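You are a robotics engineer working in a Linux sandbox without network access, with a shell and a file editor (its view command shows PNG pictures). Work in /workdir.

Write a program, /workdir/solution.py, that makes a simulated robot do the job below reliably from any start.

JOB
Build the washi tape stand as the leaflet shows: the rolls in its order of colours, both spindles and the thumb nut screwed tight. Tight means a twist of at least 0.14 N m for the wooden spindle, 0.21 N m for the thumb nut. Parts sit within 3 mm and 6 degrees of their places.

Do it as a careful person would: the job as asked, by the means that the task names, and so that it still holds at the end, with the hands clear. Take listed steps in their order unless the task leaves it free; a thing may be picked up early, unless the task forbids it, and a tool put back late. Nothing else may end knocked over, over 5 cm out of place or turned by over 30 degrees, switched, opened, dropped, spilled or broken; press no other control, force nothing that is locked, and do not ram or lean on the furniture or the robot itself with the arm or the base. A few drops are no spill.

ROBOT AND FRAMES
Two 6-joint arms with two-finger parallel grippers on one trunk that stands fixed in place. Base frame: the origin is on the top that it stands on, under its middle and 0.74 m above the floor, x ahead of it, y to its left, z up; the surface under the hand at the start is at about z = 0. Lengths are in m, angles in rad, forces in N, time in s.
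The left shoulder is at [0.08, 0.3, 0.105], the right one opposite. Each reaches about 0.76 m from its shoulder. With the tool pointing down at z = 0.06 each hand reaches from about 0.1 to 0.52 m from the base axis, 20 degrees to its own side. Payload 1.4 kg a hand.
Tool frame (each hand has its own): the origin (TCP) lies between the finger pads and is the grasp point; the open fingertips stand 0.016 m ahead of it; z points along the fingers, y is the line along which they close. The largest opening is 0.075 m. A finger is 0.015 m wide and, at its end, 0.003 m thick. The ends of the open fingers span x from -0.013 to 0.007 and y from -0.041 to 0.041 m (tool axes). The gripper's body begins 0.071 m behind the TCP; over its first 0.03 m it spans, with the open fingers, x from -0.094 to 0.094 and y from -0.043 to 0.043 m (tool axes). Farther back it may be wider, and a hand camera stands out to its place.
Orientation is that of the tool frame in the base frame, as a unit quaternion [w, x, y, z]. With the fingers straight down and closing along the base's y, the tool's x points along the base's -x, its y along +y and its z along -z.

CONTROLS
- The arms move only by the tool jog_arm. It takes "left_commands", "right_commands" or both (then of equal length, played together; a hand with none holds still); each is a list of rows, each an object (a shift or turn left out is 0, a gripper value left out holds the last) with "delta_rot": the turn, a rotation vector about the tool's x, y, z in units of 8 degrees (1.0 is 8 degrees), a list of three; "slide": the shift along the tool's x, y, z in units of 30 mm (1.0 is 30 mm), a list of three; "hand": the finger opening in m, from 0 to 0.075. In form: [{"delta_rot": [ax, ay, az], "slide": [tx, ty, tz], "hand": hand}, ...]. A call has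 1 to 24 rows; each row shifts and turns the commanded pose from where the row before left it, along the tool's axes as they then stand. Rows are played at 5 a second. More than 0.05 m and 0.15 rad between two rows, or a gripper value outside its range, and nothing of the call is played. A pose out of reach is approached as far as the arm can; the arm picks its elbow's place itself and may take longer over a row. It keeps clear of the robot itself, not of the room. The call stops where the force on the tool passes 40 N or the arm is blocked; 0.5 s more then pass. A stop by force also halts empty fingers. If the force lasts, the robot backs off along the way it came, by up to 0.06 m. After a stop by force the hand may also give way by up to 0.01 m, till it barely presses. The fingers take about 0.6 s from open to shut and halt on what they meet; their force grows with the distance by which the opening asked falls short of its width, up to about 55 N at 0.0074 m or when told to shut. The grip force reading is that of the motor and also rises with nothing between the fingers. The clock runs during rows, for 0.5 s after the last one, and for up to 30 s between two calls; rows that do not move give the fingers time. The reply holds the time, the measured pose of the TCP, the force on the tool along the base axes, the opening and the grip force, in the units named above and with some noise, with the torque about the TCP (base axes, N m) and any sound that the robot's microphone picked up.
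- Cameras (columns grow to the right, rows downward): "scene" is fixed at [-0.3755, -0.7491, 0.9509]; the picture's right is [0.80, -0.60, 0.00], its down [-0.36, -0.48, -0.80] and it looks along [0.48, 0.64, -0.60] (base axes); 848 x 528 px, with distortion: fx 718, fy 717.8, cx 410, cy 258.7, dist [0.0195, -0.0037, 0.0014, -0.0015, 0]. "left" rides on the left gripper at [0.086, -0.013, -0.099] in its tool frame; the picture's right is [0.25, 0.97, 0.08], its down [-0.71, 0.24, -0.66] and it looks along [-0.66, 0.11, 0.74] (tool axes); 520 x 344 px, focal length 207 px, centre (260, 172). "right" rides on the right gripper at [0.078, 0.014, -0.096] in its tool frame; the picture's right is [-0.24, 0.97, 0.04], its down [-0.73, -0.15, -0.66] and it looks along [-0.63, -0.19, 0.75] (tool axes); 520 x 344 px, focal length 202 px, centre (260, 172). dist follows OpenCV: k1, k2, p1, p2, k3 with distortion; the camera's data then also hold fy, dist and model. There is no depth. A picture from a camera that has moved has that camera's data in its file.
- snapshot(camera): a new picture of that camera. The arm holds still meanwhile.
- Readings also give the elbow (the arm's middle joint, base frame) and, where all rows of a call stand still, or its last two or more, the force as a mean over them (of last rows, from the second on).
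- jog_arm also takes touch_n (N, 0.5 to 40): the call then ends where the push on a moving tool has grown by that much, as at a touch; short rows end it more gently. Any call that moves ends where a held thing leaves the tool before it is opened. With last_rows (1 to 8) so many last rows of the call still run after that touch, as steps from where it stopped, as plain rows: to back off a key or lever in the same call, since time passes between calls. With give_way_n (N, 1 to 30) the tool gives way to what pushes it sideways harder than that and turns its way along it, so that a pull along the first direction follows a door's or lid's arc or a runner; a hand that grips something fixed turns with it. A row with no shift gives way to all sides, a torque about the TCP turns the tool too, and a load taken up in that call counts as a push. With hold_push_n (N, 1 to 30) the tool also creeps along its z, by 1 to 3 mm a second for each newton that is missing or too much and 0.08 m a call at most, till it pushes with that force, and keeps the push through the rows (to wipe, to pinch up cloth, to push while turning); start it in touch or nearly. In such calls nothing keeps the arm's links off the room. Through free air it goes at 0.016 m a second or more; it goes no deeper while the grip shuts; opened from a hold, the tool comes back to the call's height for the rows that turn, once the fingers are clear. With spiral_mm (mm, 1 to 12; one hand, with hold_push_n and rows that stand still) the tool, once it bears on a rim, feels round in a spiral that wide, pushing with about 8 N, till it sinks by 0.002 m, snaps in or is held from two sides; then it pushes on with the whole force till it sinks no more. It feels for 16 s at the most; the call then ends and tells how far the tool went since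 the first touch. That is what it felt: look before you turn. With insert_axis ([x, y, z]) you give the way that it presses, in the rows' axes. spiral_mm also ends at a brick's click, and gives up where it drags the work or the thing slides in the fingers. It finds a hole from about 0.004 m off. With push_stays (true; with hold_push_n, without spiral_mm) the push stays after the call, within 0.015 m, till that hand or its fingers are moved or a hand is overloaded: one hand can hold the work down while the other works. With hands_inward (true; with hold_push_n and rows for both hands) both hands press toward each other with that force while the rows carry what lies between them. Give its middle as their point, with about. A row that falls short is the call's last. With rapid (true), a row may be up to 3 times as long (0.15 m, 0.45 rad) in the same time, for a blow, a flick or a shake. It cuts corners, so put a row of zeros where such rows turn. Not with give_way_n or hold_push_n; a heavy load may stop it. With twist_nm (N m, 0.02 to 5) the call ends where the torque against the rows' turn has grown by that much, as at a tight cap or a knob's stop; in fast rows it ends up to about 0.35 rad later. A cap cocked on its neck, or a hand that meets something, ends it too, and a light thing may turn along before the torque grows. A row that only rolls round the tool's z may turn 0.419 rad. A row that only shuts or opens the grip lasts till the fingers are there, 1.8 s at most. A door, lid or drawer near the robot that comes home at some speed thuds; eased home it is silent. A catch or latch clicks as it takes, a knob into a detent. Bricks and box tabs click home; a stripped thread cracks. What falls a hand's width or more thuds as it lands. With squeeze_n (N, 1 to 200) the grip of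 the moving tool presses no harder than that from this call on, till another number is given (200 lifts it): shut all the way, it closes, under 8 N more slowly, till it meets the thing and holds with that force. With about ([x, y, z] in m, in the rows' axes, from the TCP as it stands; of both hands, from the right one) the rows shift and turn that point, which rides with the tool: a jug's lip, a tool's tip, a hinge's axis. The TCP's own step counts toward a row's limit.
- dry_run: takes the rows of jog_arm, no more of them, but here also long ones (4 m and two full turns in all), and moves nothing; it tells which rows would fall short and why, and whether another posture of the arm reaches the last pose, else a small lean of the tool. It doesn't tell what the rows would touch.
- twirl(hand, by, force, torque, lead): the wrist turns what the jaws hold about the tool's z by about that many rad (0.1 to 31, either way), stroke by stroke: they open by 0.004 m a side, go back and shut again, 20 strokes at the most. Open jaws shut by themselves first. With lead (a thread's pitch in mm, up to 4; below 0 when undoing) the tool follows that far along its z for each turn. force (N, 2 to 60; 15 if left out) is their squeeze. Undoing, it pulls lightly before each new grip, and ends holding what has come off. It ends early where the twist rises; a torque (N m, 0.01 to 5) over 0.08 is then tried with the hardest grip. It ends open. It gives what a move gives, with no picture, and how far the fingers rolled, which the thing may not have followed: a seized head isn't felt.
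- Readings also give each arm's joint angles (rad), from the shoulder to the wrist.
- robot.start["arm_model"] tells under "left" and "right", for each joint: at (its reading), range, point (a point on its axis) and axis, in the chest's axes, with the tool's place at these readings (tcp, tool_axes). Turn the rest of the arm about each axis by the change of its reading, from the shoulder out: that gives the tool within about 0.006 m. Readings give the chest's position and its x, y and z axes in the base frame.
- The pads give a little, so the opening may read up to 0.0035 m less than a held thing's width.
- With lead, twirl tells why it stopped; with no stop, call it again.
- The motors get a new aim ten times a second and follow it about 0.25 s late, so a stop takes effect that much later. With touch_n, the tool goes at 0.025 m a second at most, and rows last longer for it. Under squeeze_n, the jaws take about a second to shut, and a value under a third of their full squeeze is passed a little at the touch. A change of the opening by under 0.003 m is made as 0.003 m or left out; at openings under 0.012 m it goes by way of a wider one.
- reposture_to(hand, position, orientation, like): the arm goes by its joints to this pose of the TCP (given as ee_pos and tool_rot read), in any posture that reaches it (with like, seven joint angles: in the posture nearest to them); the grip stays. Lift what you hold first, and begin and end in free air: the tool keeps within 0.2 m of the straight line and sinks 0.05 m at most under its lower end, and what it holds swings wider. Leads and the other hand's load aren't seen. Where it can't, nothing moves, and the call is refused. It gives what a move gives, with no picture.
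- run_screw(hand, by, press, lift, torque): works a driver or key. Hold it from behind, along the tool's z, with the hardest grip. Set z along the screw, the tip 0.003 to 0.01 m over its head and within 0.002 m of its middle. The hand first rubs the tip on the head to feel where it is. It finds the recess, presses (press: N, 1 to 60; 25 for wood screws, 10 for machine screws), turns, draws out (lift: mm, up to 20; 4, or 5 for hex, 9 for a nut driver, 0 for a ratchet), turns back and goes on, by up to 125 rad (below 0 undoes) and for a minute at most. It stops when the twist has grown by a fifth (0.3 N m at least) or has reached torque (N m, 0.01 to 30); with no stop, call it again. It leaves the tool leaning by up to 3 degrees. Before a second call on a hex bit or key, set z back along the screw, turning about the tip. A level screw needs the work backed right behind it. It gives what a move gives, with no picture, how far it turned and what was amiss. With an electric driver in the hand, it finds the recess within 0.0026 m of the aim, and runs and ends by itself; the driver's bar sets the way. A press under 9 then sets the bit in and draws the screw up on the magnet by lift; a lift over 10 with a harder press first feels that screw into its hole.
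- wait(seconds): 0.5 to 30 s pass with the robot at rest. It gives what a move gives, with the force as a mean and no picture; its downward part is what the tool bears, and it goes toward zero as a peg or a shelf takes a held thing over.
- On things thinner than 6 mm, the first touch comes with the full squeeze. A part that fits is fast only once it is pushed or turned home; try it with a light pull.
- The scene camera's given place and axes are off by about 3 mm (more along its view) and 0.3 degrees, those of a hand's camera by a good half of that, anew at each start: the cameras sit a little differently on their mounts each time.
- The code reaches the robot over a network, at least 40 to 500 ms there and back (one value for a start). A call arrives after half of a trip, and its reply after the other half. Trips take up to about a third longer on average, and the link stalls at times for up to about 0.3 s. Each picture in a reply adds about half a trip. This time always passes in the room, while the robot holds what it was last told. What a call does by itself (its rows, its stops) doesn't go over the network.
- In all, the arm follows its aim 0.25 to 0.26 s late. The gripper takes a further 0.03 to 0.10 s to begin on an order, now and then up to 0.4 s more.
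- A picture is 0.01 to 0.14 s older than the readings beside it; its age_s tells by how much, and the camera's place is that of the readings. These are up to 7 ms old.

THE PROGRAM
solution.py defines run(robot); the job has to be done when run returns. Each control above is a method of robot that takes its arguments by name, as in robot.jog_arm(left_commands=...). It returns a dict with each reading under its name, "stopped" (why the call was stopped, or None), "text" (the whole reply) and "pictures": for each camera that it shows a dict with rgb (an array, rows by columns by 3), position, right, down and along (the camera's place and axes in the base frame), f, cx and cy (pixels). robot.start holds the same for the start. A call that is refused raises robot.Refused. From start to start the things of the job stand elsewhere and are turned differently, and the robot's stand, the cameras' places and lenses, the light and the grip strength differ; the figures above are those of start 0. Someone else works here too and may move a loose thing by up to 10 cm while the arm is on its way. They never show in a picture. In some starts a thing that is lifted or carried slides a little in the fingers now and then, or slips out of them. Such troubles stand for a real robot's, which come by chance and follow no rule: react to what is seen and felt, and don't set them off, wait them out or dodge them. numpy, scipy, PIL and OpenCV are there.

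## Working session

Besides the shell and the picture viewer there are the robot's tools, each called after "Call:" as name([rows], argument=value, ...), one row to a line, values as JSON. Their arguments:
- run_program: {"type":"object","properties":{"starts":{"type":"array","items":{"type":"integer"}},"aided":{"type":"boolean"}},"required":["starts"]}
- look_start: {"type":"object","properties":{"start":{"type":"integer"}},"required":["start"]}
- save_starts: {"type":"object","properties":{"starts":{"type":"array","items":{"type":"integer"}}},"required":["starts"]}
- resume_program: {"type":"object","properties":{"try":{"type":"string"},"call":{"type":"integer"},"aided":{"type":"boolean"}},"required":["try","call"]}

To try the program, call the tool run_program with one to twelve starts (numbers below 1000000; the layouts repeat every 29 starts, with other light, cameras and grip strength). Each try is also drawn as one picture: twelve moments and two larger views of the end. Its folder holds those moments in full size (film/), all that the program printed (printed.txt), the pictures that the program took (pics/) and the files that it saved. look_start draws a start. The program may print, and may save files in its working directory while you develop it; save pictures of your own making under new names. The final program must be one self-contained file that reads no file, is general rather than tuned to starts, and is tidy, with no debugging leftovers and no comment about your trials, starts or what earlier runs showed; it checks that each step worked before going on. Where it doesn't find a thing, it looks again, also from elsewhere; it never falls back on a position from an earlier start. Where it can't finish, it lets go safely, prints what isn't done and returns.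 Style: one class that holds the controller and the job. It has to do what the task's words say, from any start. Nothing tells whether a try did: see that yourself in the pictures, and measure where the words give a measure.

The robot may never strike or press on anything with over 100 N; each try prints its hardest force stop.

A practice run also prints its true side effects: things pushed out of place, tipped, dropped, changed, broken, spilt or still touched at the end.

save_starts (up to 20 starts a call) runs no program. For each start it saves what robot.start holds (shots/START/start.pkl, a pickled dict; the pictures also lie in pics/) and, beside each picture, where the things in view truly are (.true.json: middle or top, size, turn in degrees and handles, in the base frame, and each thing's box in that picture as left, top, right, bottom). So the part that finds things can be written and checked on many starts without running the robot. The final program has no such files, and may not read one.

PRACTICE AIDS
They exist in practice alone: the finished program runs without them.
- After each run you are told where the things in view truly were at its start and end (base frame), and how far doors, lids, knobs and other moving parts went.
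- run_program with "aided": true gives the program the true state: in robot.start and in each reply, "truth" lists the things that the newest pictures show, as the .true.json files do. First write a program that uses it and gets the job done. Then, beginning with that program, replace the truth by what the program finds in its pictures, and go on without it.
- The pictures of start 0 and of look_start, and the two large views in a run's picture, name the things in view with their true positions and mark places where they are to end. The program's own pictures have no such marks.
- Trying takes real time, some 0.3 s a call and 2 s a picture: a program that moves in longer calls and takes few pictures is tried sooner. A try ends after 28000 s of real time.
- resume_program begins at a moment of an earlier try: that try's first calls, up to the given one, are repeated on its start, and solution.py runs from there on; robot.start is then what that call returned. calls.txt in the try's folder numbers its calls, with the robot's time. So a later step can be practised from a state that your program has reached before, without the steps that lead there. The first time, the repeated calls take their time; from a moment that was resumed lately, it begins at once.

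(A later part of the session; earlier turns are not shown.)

View /workdir/tmp/m1.jpg

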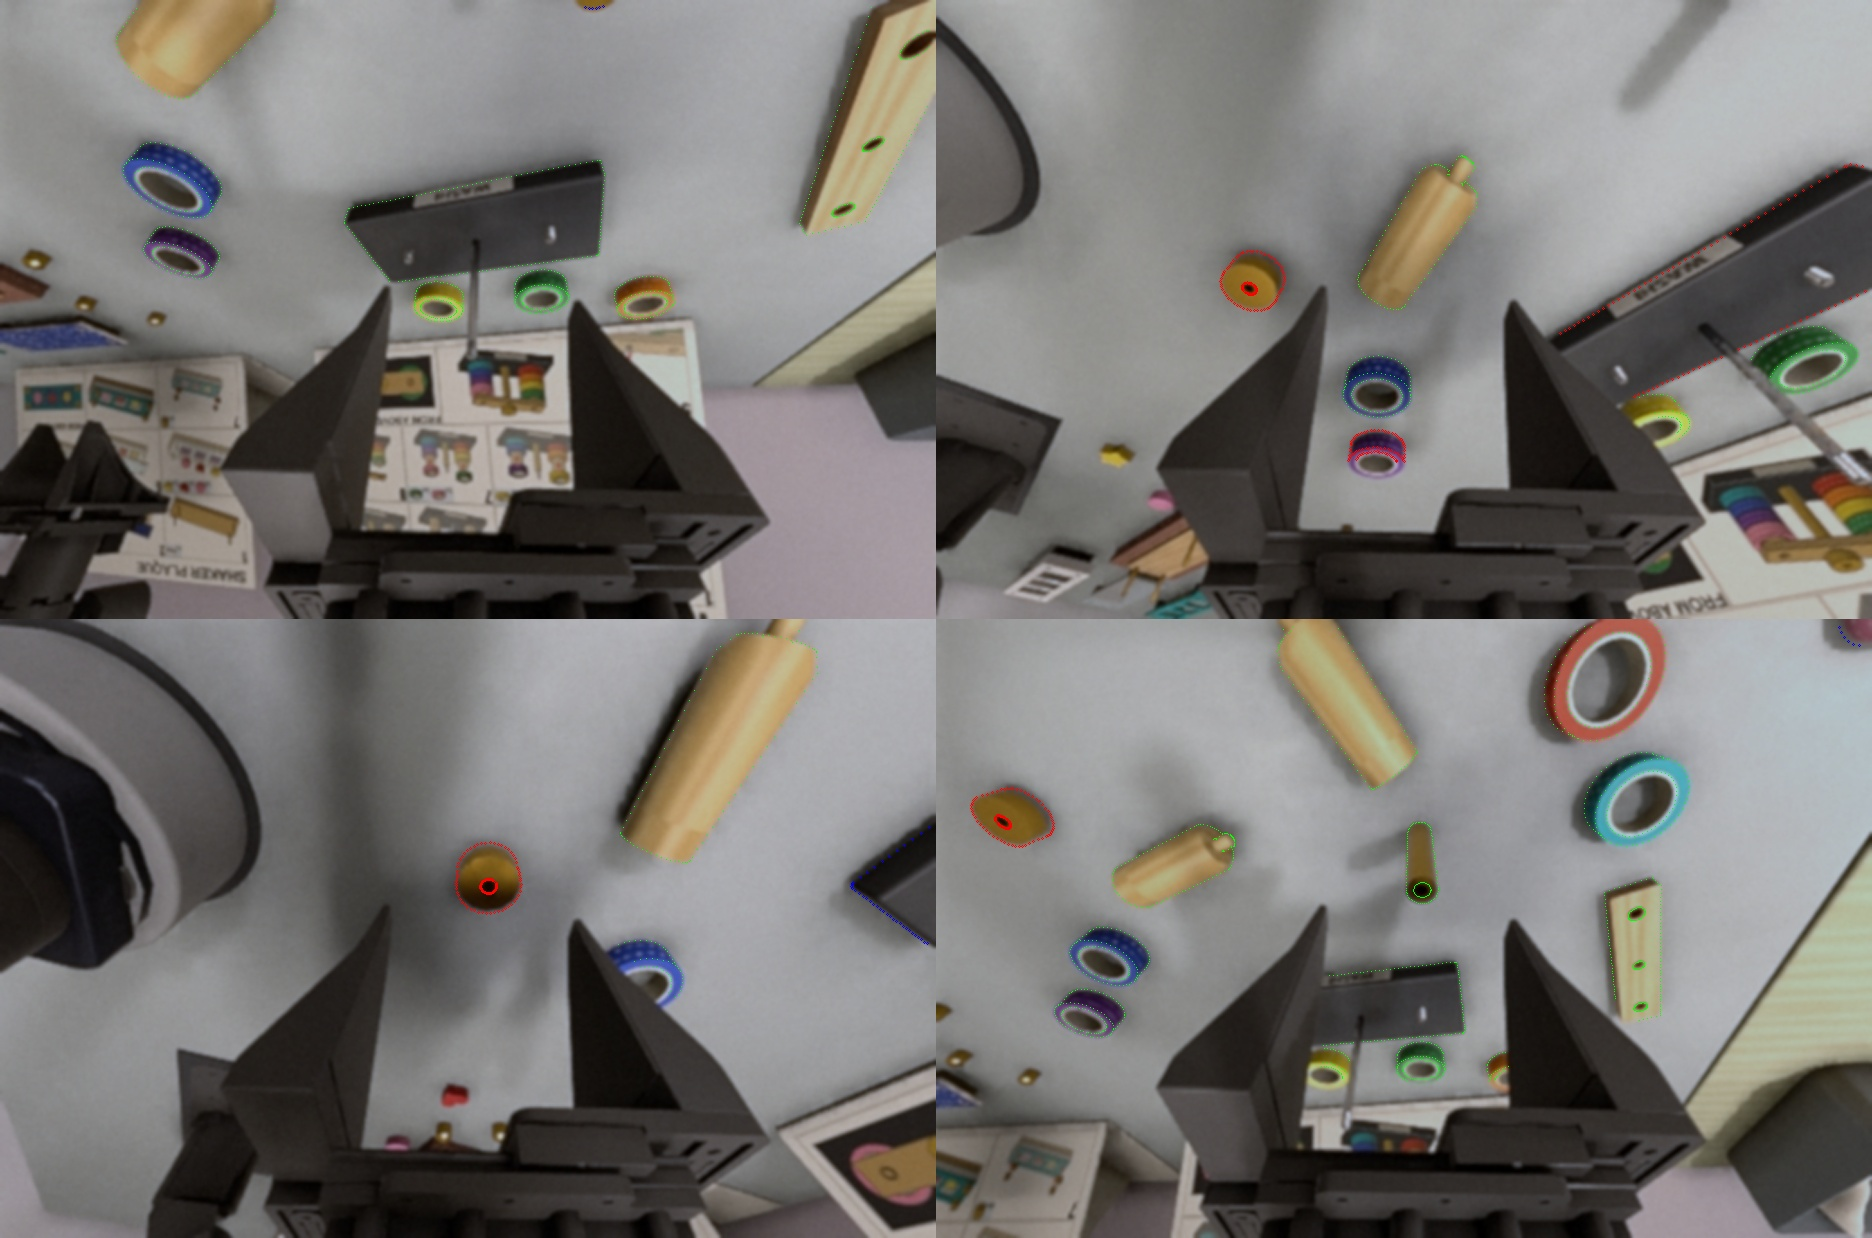

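```bash
cd /workdir && ls && cat src/a_head.py
```

```text
__pycache__
build.py
c1.py
c2.py
c3.py
c4.py
c5.py
core.py
d1.py
lib0.py
mont.py
pics
runs
sh.py
shots
solution.py
src
start0
tmp
tr.py
v1.py
v2.py
v3.py
v4.py
v5.py
v6.py
vis0.py
"""Builds the washi tape stand of the leaflet.

The parts are found by fitting their outlines to the pictures. One Kalman filter holds the parts' poses together with
the errors of the arms' readings and of the cameras' mounts, so that every picture also calibrates the robot.
All poses are in the table frame: the base frame, shifted so that the table top is z = 0.
"""
from types import SimpleNamespace as Record

import cv2
import numpy as np
from scipy.spatial.transform import Rotation

# The kit, in metres.
PLATE_HALF = (0.080, 0.035)
PLATE_TOP = 0.014
ROD_TOP = 0.102
STUD_TOP = 0.024
STUD_OFFSET = 0.048
SPINDLE_RADIUS = 0.014
SPINDLE_SHOULDER = 0.064
SPINDLE_LENGTH = 0.073
TUBE_RADIUS = 0.007
TUBE_LENGTH = 0.0645
ROLL_RADIUS = 0.022
ROLL_HEIGHT = 0.015
BAR_HALF = (0.065, 0.014)
BAR_HEIGHT = 0.010
NUT_RADIUS = 0.014
NUT_HEIGHT = 0.014
SPINDLE_TWIST = 0.14
NUT_TWIST = 0.21

# The leaflet's rolls from the bottom up, as (left, right) for someone who faces the label on the base.
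ROLL_LAYERS = (("red", "teal"), ("orange", "blue"), ("yellow", "purple"), ("green", "pink"))
# Hues in degrees, in a picture that is balanced so that the table is grey.
HUES = {"red": 3, "orange": 26, "yellow": 52, "green": 124, "teal": 182, "blue": 227, "purple": 273, "pink": 337,
        "wood": 35, "brass": 43}

UP = np.array([0.0, 0.0, 1.0])
TOOL_DOWN = np.diag([-1.0, 1.0, -1.0])
FINGERTIP = 0.016
FULL_OPENING = 0.075
# By how much each joint trails its aim through friction, and the play of the first joint (rad).
JOINT_LAG = np.array([0.002, 0.007, 0.008, 0.008, 0.006, 0.004])
SHOULDER_PLAY = 0.002

# An arm's share of the filter state, and the spread of each entry before anything has been seen.
OFFSET, STAND, MOUNT, FLEX, SLACK = slice(0, 6), slice(6, 12), slice(12, 18), slice(18, 24), slice(24, 30)
ARM_SPREAD = np.array([0.02, 0.02, 0.03, 0.05, 0.05, 0.08] + [0.01] * 3 + [0.015] * 3 + [0.002] * 3 + [0.004] * 3
                      + [1e-6, 0.001, 0.002, 0.006, 0.006, 0.008] + [0.001, 0.0007, 0.0007, 0.0015, 0.0015, 0.0015])
SCENE_SPREAD = np.array([0.004, 0.004, 0.008, 0.006, 0.006, 0.006])


def spin(vector):
    """The rotation matrix of a rotation vector."""
    return Rotation.from_rotvec(np.array(vector, float)).as_matrix()


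def rotation_vector(matrix):
    return Rotation.from_matrix(matrix).as_rotvec()


def about(axis, angle):
    """Rotation matrices about the x, y or z axis, for one angle or an array of them."""
    k = "xyz".index(axis)
    i, j = (k + 1) % 3, (k + 2) % 3
    matrix = np.zeros(np.shape(angle) + (3, 3))
    matrix[..., k, k] = 1
    matrix[..., i, i] = matrix[..., j, j] = np.cos(angle)
    matrix[..., j, i] = np.sin(angle)
    matrix[..., i, j] = -np.sin(angle)
    return matrix


def length(vectors):
    return np.sqrt(np.einsum("...i,...i", vectors, vectors))


def unit(vectors):
    return vectors / (length(vectors)[..., None] + 1e-12)


def wrap(angle):
    return (angle + np.pi) % (2 * np.pi) - np.pi


def heading(vector):
    return np.arctan2(vector[..., 1], vector[..., 0])


def align(a, b):
    """The shortest rotation that takes the unit vector a to b."""
    axis = np.cross(a, b)
    return spin(unit(axis) * np.arctan2(length(axis), a @ b))


def twists(origin, axes, point):
    """How `point` shifts and turns as a frame at `origin` shifts along and turns about its `axes` (6 x 6)."""
    return np.block([[axes, np.cross(axes.T, point - origin).T], [np.zeros((3, 3)), axes]])


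def sweep(profile, half=(0.0, 0.0), at=0.0, marked=()):
    """Edge samples of the surface that a (radius, height) profile sweeps round an upright axis or a rectangle.

    A row holds the point, its stretch of the edge, the normals of the two faces that meet there, and the way in which
    the colour fades across the edge. That last is set only at the `marked` corners of the profile, which show even
    where they are no part of the silhouette.
    """
    centres, angles = [], []
    corners = np.array([[1, 1], [-1, 1], [-1, -1], [1, -1], [1, 1]]) * half
    for k in range(4):
        for angle in np.linspace(0, np.pi / 2, 3 if half[0] else 12, endpoint=False):
            centres.append(corners[k])
            angles.append(k * np.pi / 2 + angle)
        for share in np.linspace(0, 1, int(length(corners[k + 1] - corners[k]) / 0.003), endpoint=False):
            centres.append(corners[k] + share * (corners[k + 1] - corners[k]))
            angles.append((k + 1) * np.pi / 2)
    centres = np.c_[centres, np.zeros(len(angles))] + [at, 0, 0]
    radial = np.c_[np.cos(angles), np.sin(angles), np.zeros(len(angles))]
    profile = np.array(profile, float)
    slopes = unit(np.diff(profile, axis=0))
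    rings = [centres + r * radial + z * UP for r, z in profile]
    faces = [dz * radial - dr * UP for dr, dz in slopes]
    rows = []
    for i in range(1, len(profile) - 1):
        stretch = (np.roll(rings[i], -1, 0) - np.roll(rings[i], 1, 0)) / 2
        wall = faces[i] if abs(slopes[i, 1]) > abs(slopes[i - 1, 1]) else faces[i - 1]
        rows.append(np.stack([rings[i], stretch, faces[i - 1], faces[i], unit(wall * [1, 1, 0]) * (i in marked)], 1))
    for i, face in enumerate(faces):
        count = int(np.ceil((profile[i + 1, 1] - profile[i, 1]) / 0.003)) if slopes[i, 1] > 0.1 else 0
        sides = unit(face + np.roll(face, 1, 0)), unit(face + np.roll(face, -1, 0))
        for k in range(count):
            stretch = (rings[i + 1] - rings[i]) / count
            rows.append(np.stack([rings[i] + (k + 0.5) * stretch, stretch, *sides, 0 * face], 1))
    return np.concatenate(rows)


def hole(radius, height, at=0.0):
    """The rim of a darker or paler disc in a top face."""
    return sweep([(radius + 0.001, height), (radius, height), (0, height - 0.0001)], at=at, marked=[1])


def solid(low, high, radius, half=(0.0, 0.0), at=(0.0, 0.0), bore=-1.0):
    """An upright cylinder, ring or box."""
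    return Record(low=low, high=high, radius=radius, half=np.array(half), at=np.array(at), bore=bore)


def distance_to(solids, points):
    """The signed distance from points to the nearest of some solids."""
    nearest = np.full(points.shape[:-1], np.inf)
    for body in solids:
        beyond = np.abs(points[..., :2] - body.at) - body.half
        out = length(np.maximum(beyond, 0)) + np.minimum(np.maximum(beyond[..., 0], beyond[..., 1]), 0)
        side = np.maximum(out - body.radius, body.bore - out)
        end = np.maximum(body.low - points[..., 2], points[..., 2] - body.high)
        inside = np.minimum(np.maximum(side, end), 0)
        nearest = np.minimum(nearest, np.hypot(np.maximum(side, 0), np.maximum(end, 0)) + inside)
    return nearest


def shape(edges, solids):
    edges = np.concatenate(edges)
    height = max(body.high for body in solids)
    middle = UP * height / 2
    return Record(edges=edges, solids=solids, height=height, middle=middle, size=length(edges[:, 0] - middle).max())


def drum(radius, height, **options):
    return sweep([(radius - 0.001, 0), (radius, 0), (radius, height), (radius - 0.001, height)], **options)


# Each part has its origin in the middle of its underside, as it sits in the finished stand.
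SHAPES = {
    "base": shape([sweep([(0, 0), (0.0006, 0), (0.002, 0.0014), (0.002, PLATE_TOP - 0.0014), (0.0006, PLATE_TOP),
                          (0, PLATE_TOP)], half=np.subtract(PLATE_HALF, 0.002))],
                  [solid(0, PLATE_TOP - 0.0005, 0.0015, np.subtract(PLATE_HALF, 0.002)), solid(0, ROD_TOP, 0.003),
                   solid(0, STUD_TOP, 0.003, at=(STUD_OFFSET, 0)), solid(0, STUD_TOP, 0.003, at=(-STUD_OFFSET, 0))]),
    "spindle": shape([sweep([(0.0035, 0.001), (0.0035, 0), (SPINDLE_RADIUS, 0), (SPINDLE_RADIUS, 0.060),
                             (0.011, SPINDLE_SHOULDER), (0.004, SPINDLE_SHOULDER), (0.004, 0.072),
                             (0.003, SPINDLE_LENGTH), (0, SPINDLE_LENGTH)], marked=[1])],
                     [solid(0, 0.060, SPINDLE_RADIUS), solid(0, SPINDLE_SHOULDER, 0.011),
                      solid(0, SPINDLE_LENGTH, 0.0035)]),
    "tube": shape([drum(TUBE_RADIUS, TUBE_LENGTH), hole(0.0038, TUBE_LENGTH)], [solid(0, TUBE_LENGTH, TUBE_RADIUS)]),
    "roll": shape([drum(ROLL_RADIUS, ROLL_HEIGHT, marked=[2]), hole(0.0165, ROLL_HEIGHT)],
                  [solid(0, ROLL_HEIGHT, ROLL_RADIUS, bore=0.015)]),
    "bar": shape([drum(0, BAR_HEIGHT, half=BAR_HALF), hole(0.0038, BAR_HEIGHT),
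                  hole(0.005, BAR_HEIGHT, STUD_OFFSET), hole(0.005, BAR_HEIGHT, -STUD_OFFSET)],
                 [solid(0, BAR_HEIGHT, 0, BAR_HALF)]),
    "nut": shape([drum(NUT_RADIUS, NUT_HEIGHT), hole(0.0035, NUT_HEIGHT)], [solid(0, NUT_HEIGHT, NUT_RADIUS)]),
}


def finger_section(z):
    """A finger's thickness and how far it flares toward the tool's -x, at a place along the tool's z."""
    thickness = np.interp(z, [-0.045, -0.0075, FINGERTIP], [0.0255, 0.008, 0.003])
    flare = np.interp(z, [-0.055, -0.04, -0.02, 0, FINGERTIP], [0.09, 0.055, 0.03, 0.014, 0.005])
    return thickness, flare


def inside_gripper(points, gap, margin):
    """Whether points in the tool frame lie in the fingers or in the gripper's body."""
    x, y, z = points[..., 0], np.abs(points[..., 1]), points[..., 2]
    thickness, flare = finger_section(z)
    finger = (z < FINGERTIP + margin) & (y > gap / 2 - margin) & (y < gap / 2 + thickness + margin)
    body = (z < -0.057 + margin) & (y < 0.045 + margin)
    return (finger | body) & (x < 0.007 + margin) & (x > -flare - margin)


def project(view, points):
    """The pixels (column, row) at which a view shows points."""
    local = (points - view.p) @ view.R
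    flat = local[..., :2] / np.maximum(local[..., 2:], 1e-3)
    if view.dist is not None:
        k1, k2, p1, p2, k3 = view.dist
        x, y = flat[..., 0], flat[..., 1]
        r2 = np.minimum(x * x + y * y, 2.0)
        gain = 1 + r2 * (k1 + r2 * (k2 + r2 * k3))
        flat = np.stack([x * gain + 2 * p1 * x * y + p2 * (r2 + 2 * x * x),
                         y * gain + p1 * (r2 + 2 * y * y) + 2 * p2 * x * y], -1)
    return flat * view.focal + view.centre


def cast(view, pixels, height):
    """Where the rays through pixels meet a level plane."""
    flat = (pixels - view.centre) / view.focal
    for _ in range(1 if view.dist is None else 3):
        rays = np.concatenate([flat, np.ones_like(flat[..., :1])], -1) @ view.R.T
        flat = flat + (pixels - project(view, view.p + rays)) / view.focal
    return view.p + rays * (height - view.p[2]) / np.minimum(rays[..., 2:], -0.02)


def pixel_motion(view, points, origin):
    """How the pixels of points move as their body shifts, and turns about `origin` (n x 2 x 6)."""
    local = (points - view.p) @ view.R
    depth = np.maximum(local[:, 2], 1e-3)[:, None, None]
    shift = (view.R.T[:2] - local[:, :2, None] / depth * view.R.T[2]) * view.focal[:, None] / depth
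    return np.concatenate([shift, np.cross((points - origin)[:, None], shift)], -1)


def in_frame(view, pixels, margin=3):
    return ((pixels > margin) & (pixels < np.array(view.image.shape[1::-1]) - 1 - margin)).all(-1)


def sample(image, pixels):
    """An image's values at a two-dimensional array of pixels."""
    return cv2.remap(image, np.clip(pixels, -9, 9999).astype(np.float32), None, cv2.INTER_LINEAR,
                     borderMode=cv2.BORDER_REPLICATE)


def chroma(colours):
    """Colours as complex numbers whose angle is the hue; grey is zero."""
    return colours @ np.exp(2j * np.pi / 3 * np.arange(3)).astype(np.complex64)


def hue_error(tints, colour):
    """How many degrees the hues of some chroma values lie from a named colour."""
    return np.abs(np.degrees(np.angle(tints * np.exp(-1j * np.radians(HUES[colour])))))
```

```bash
cd /workdir && cat src/b_ctrl.py
```

```text
class StandBuilder:
    """The robot's controller, its picture of the table, and the job."""

    def __init__(self, robot):
        self.robot = robot
        self.arms = {name: self._make_arm(name, k) for k, name in enumerate(("left", "right"))}
        self.left, self.right = self.arms.values()
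        self.scene_slot = slice(2 * len(ARM_SPREAD), 2 * len(ARM_SPREAD) + 6)
        self.parts = []
        self.base = self._make_part("base", "base", None)
        self.rolls = {colour: self._make_part(f"{colour} roll", "roll", colour)
                      for layer in ROLL_LAYERS for colour in layer}
        self.bar = self._make_part("keeper bar", "bar", "wood")
        self.spindles = [self._make_part(f"spindle {k}", "spindle", "wood") for k in (1, 2)]
        self.tube = self._make_part("brass tube", "tube", "brass")
        self.nut = self._make_part("thumb nut", "nut", "brass")
        self.errors = np.zeros(self.scene_slot.stop)
        self.covariance = np.zeros((self.parts[-1].slot.stop,) * 2)
        self._doubt_calibration()
        self.table_colour = {}
        self._read(robot.start)

    def _make_arm(self, name, index):
        """An arm's geometry, taken from the robot's model, and its changing state."""
        model = self.robot.start["arm_model"][name]
        joints = [0, 1, 3, 4, 5, 6]
        chest = np.array(self.robot.start["chest position"])
        q, points = np.array(model["at"])[joints], np.array(model["point"])[joints] + chest
        side = 1 if name == "left" else -1
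        links = np.diff(points, axis=0) @ about("z", -side * q[0])
        pitch = q[1] + q[2] + q[3]
        arm = Record(name=name, side=side, limits=np.array(model["range"])[joints],
                     origin=np.array([*points[0, :2], points[1, 2]]), shoulder=links[0, 0], upper=length(links[1]),
                     fore=length(links[2]), crook=q[1] + q[2] - np.arctan2(links[2, 0], links[2, 2]),
                     wrist=links[3] @ [np.sin(pitch), 0, np.cos(pitch)], tool=np.zeros(3),
                     slot=slice(index * len(ARM_SPREAD), (index + 1) * len(ARM_SPREAD)),
                     q=q, lag=np.zeros(6), play=0.0, gap=FULL_OPENING, force=np.zeros(3), held=None)
        wrist, axes = self._forward(arm, q)[:2]
        arm.tool = (model["tcp"] + chest - wrist) @ axes
        return arm

    def _make_part(self, name, kind, colour):
        """A part's pose (p, R) is given in the frame of its carrier: an arm, the base, or None for the table."""
        first = self.scene_slot.stop + 6 * len(self.parts)
        part = Record(name=name, kind=kind, colour=colour, shape=SHAPES[kind], slot=slice(first, first + 6),
                      p=None, R=np.eye(3), carrier=None)
        self.parts.append(part)
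        return part

    # ---------------------------------------------------------------- kinematics

    @staticmethod
    def _forward(arm, q):
        """The tool's pose as the robot reads it, and each joint's point and axis, for joint angles q."""
        turret = about("z", -arm.side * q[..., 0])
        points = [arm.origin + 0 * turret[..., 0], arm.origin + arm.shoulder * turret[..., 0]]
        pitch = q[..., 1] + q[..., 2] + q[..., 3]
        for link, angle in ((arm.upper, q[..., 1]), (arm.fore, q[..., 1] + q[..., 2] - arm.crook), (arm.wrist, pitch)):
            points.append(points[-1] + link * (turret @ about("y", angle))[..., 2])
        pitched = turret @ about("y", pitch - np.pi)
        leaned = pitched @ about("x", arm.side * (q[..., 4] - np.pi / 2))
        R = leaned @ about("z", arm.side * q[..., 5]) @ TOOL_DOWN
        axes = [-arm.side * turret[..., 2], *[turret[..., 1]] * 3, arm.side * pitched[..., 0], arm.side * leaned[..., 2]]
        return points[-1] + R @ arm.tool, R, np.stack(points + points[-1:], -2), np.stack(axes, -2)

    @staticmethod
    def _inverse(arm, p, R):
        """The joint angles for a tool pose as the robot reads it. Out of reach, the elbow is beyond its range."""
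        wrist = p - R @ arm.tool - arm.origin
        azimuth = heading(wrist)
        local = about("z", -azimuth) @ R @ TOOL_DOWN
        pitch = np.pi + np.arctan2(local[..., 0, 2], local[..., 2, 2])
        lean = np.arcsin(np.clip(-local[..., 1, 2], -1, 1))
        roll = np.arctan2(local[..., 1, 0], local[..., 1, 1])
        out = length(wrist[..., :2]) - arm.shoulder - arm.wrist * np.sin(pitch)
        up = wrist[..., 2] - arm.wrist * np.cos(pitch)
        bend = np.arccos(np.clip((out ** 2 + up ** 2 - arm.upper ** 2 - arm.fore ** 2) / (2 * arm.upper * arm.fore),
                                 -1, 1))
        shoulder = np.arctan2(out, up) - np.arctan2(arm.fore * np.sin(bend), arm.upper + arm.fore * np.cos(bend))
        elbow = np.where(bend > 0.05, bend + arm.crook, -1.0)
        return np.stack([-arm.side * azimuth, shoulder, elbow, pitch - shoulder - elbow,
                         np.pi / 2 + arm.side * lean, arm.side * roll], -1)

    @staticmethod
    def _leeway(arm, q):
        """How far joint angles are from the nearest end of a range; negative beyond it."""
        return np.minimum(q - arm.limits[:, 0], arm.limits[:, 1] - q).min(-1)

    def _gravity_load(self, arm, q):
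        """Roughly the torque with which the arm's own weight bends each joint."""
        p, R, points, axes = self._forward(arm, q)
        links = (points[..., 1:4, :] + points[..., 2:5, :]) / 2
        centres = np.concatenate([links, points[..., 5:, :], (p + R @ [-0.045, 0, -0.09])[..., None, :]], -2)
        weights = 9.81 * np.triu(np.tile([1.5, 1.0, 0.5, 0.4, 0.7], (6, 1)), -1)
        levers = weights @ centres - weights.sum(1)[:, None] * points
        return axes[..., 1] * levers[..., 0] - axes[..., 0] * levers[..., 1]

    def _joint_errors(self, arm, q):
        errors = self.errors[arm.slot]
        return errors[OFFSET] + errors[SLACK] + errors[FLEX] * self._gravity_load(arm, q) + np.eye(6)[0] * arm.play

    def _true_arm(self, arm, q):
        """Like _forward, but where the arm truly is when its joints read q."""
        p, R, points, axes = self._forward(arm, q + self._joint_errors(arm, q))
        stand = self.errors[arm.slot][STAND]
        turn = spin(stand[3:])
        shift = arm.origin + stand[:3] - turn @ arm.origin
        return p @ turn.T + shift, turn @ R, points @ turn.T + shift, axes @ turn.T

    def _tool(self, arm):
        return self._true_arm(arm, arm.q)[:2]

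    def _joints_for(self, arm, p, R):
        """What the joints have to read for the tool to be truly at a pose."""
        stand = self.errors[arm.slot][STAND]
        turn = spin(stand[3:])
        q = self._inverse(arm, (p - arm.origin - stand[:3]) @ turn + arm.origin, turn.T @ R)
        return q - self._joint_errors(arm, q - self._joint_errors(arm, q))

    # ---------------------------------------------------------------- the filter

    def _doubt_calibration(self):
        spread = np.concatenate([ARM_SPREAD, ARM_SPREAD, SCENE_SPREAD])
        self._set_doubt(slice(0, len(spread)), np.diag(spread ** 2))

    def _set_doubt(self, slot, covariance):
        self.covariance[slot] = 0
        self.covariance[:, slot] = 0
        self.covariance[slot, slot] = covariance

    def _add_doubt(self, part, spread):
        self.covariance[part.slot, part.slot] += np.diag(np.square(spread))

    def _is_arm(self, carrier):
        return carrier is self.left or carrier is self.right

    def _frame(self, carrier):
        """The pose of an arm's tool, of a part, or of the table (None)."""
        if carrier is None:
            return np.zeros(3), np.eye(3)
        if self._is_arm(carrier):
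            return self._tool(carrier)
        p, R = self._frame(carrier.carrier)
        return p + R @ carrier.p, R @ carrier.R

    def _frame_motion(self, carrier, point):
        """How a point that is fixed in a carrier's frame shifts and turns with the filter's state."""
        if carrier is None:
            return np.zeros((6, len(self.covariance)))
        if not self._is_arm(carrier):
            motion = self._frame_motion(carrier.carrier, point)
            motion[:, carrier.slot] = twists(self._frame(carrier)[0], self._frame(carrier.carrier)[1], point)
            return motion
        points, axes = self._true_arm(carrier, carrier.q)[2:]
        joints = np.vstack([np.cross(axes, point - points).T, axes.T])
        motion = self._frame_motion(None, point)
        own = motion[:, carrier.slot]
        own[:, OFFSET] = own[:, SLACK] = joints
        own[:, FLEX] = joints * self._gravity_load(carrier, carrier.q)
        own[:, STAND] = twists(carrier.origin, np.eye(3), point)
        return motion

    def _relative_motion(self, view, part, point):
        """How a point of a part (or of the table) moves against a view's camera with the filter's state."""
        motion = self._frame_motion(part, point) - self._frame_motion(view.arm, point)
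        own = motion[:, view.arm.slot][:, MOUNT] if view.arm else motion[:, self.scene_slot]
        own -= twists(view.p, view.R, point)
        return motion

    def _place_camera(self, view):
        error = self.errors[view.arm.slot][MOUNT] if view.arm else self.errors[self.scene_slot]
        p, R = self._frame(view.arm)
        view.p = p + R @ (view.mount_p + view.mount_R @ error[:3])
        view.R = R @ view.mount_R @ spin(error[3:])

    def _learn(self, motion, information, pull):
        """The Kalman update for a measurement of `motion @ state`, given in information form."""
        cross = self.covariance @ motion.T
        gain = cross @ np.linalg.inv(np.eye(len(motion)) + information @ motion @ cross)
        change = gain @ pull
        self.covariance -= gain @ information @ cross.T
        self.covariance = (self.covariance + self.covariance.T) / 2
        self.errors += change[:len(self.errors)]
        for part in self._known_parts():
            part.p = part.p + change[part.slot][:3]
            part.R = spin(change[part.slot][3:]) @ part.R

    def _loosen(self, arm, travel):
        """The slack in the joints is forgotten as the arm moves on."""
        slot = slice(arm.slot.start + SLACK.start, arm.slot.stop)
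        kept = np.exp(-travel / 0.05)
        self.errors[slot] *= kept
        self.covariance[slot] *= kept
        self.covariance[:, slot] *= kept
        self.covariance[slot, slot] += np.diag((1 - kept ** 2) * ARM_SPREAD[SLACK] ** 2)

    def _known_parts(self):
        return [part for part in self.parts if part.p is not None]

    def _hand_over(self, part, carrier):
        """Let a part ride with another carrier from now on, at the place where it is."""
        p, R = self._frame(part)
        origin, axes = self._frame(carrier)
        change = np.eye(len(self.covariance))
        change[part.slot] = twists(p, axes, p).T @ (self._frame_motion(part, p) - self._frame_motion(carrier, p))
        self.covariance = change @ self.covariance @ change.T
        part.p, part.R, part.carrier = (p - origin) @ axes, axes.T @ R, carrier

    @staticmethod
    def _resting_doubt(kind, R, shift, turn):
        """The covariance of a part that rests on the table; a round part's turn about its own axis is left out."""
        round_upright = kind not in ("base", "bar") and abs(R[2, 2]) > 0.7
        return np.diag(np.square([shift, shift, 0.0002, 0.002, 0.002, 0.002 if round_upright else turn]))

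    def _rest(self, part, p, R, shift=0.02, turn=0.1):
        """Take a part to rest on the table near a pose."""
        part.p, part.R, part.carrier = p, R, None
        self._set_doubt(part.slot, self._resting_doubt(part.kind, R, shift, turn))

    # ---------------------------------------------------------------- the controls

    def _read(self, reply):
        for name, arm in self.arms.items():
            w, x, y, z = reply[f"{name}_tool_rot"]
            q = self._inverse(arm, np.array(reply[f"{name}_ee_pos"]), Rotation.from_quat([x, y, z, w]).as_matrix())
            self._loosen(arm, np.abs(q - arm.q).max())
            arm.play = np.clip(arm.play + arm.q[0] - q[0], -SHOULDER_PLAY, SHOULDER_PLAY)
            arm.q, arm.gap = q, reply[f"{name}_finger_gap"]
            arm.force = np.array(reply.get(f"{name}_mean force", reply[f"{name}_wrist_force"]))
        return reply

    def _jog(self, arm, rows, **options):
        """Play rows on one arm; tells why it was stopped, or None."""
        for first in range(0, len(rows), 24):
            reply = self._read(self.robot.jog_arm(**{f"{arm.name}_commands": rows[first:first + 24]}, **options))
            if reply["stopped"]:
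                return reply["stopped"]
        return None

    def _follow(self, arm, path, opening=None, pace=0.045, **options):
        """Go through joint angles, aiming beyond each by as much as the joints' friction will hold them back."""
        start, last, lag = arm.q, arm.q, arm.lag
        aims = [start + lag]
        for q in path:
            lag = np.where(np.abs(q - last) > 0.0005, np.sign(q - last) * np.maximum(JOINT_LAG, np.sign(q - last) * lag),
                           lag)
            p, R = self._forward(arm, np.linspace(aims[-1], q + lag, 9))[:2]
            turn = length(rotation_vector(R[1:] @ R[:-1].transpose(0, 2, 1))).max()
            count = int(8 * max(length(np.diff(p, axis=0)).max() / pace, turn / 0.14)) + 1
            aims.extend(np.linspace(aims[-1], q + lag, count + 1)[1:])
            last = q
        p, R = self._forward(arm, np.array(aims))[:2]
        rows = [{"slide": ((p[k + 1] - p[k]) @ R[k] / 0.03).tolist(),
                 "delta_rot": (rotation_vector(R[k].T @ R[k + 1]) / np.radians(8)).tolist()}
                for k in range(len(aims) - 1)]
        if opening is not None:
            rows[0]["hand"] = float(opening)
        stopped = self._jog(arm, rows, **options)
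        stuck = (np.abs(arm.q - start) < 0.001) & (len(rows) <= 2)
        arm.lag = np.where(stuck, np.clip(aims[-1] - arm.q, -2.5 * JOINT_LAG, 2.5 * JOINT_LAG), lag)
        if stopped:
            arm.lag = np.zeros(6)
        return stopped
```

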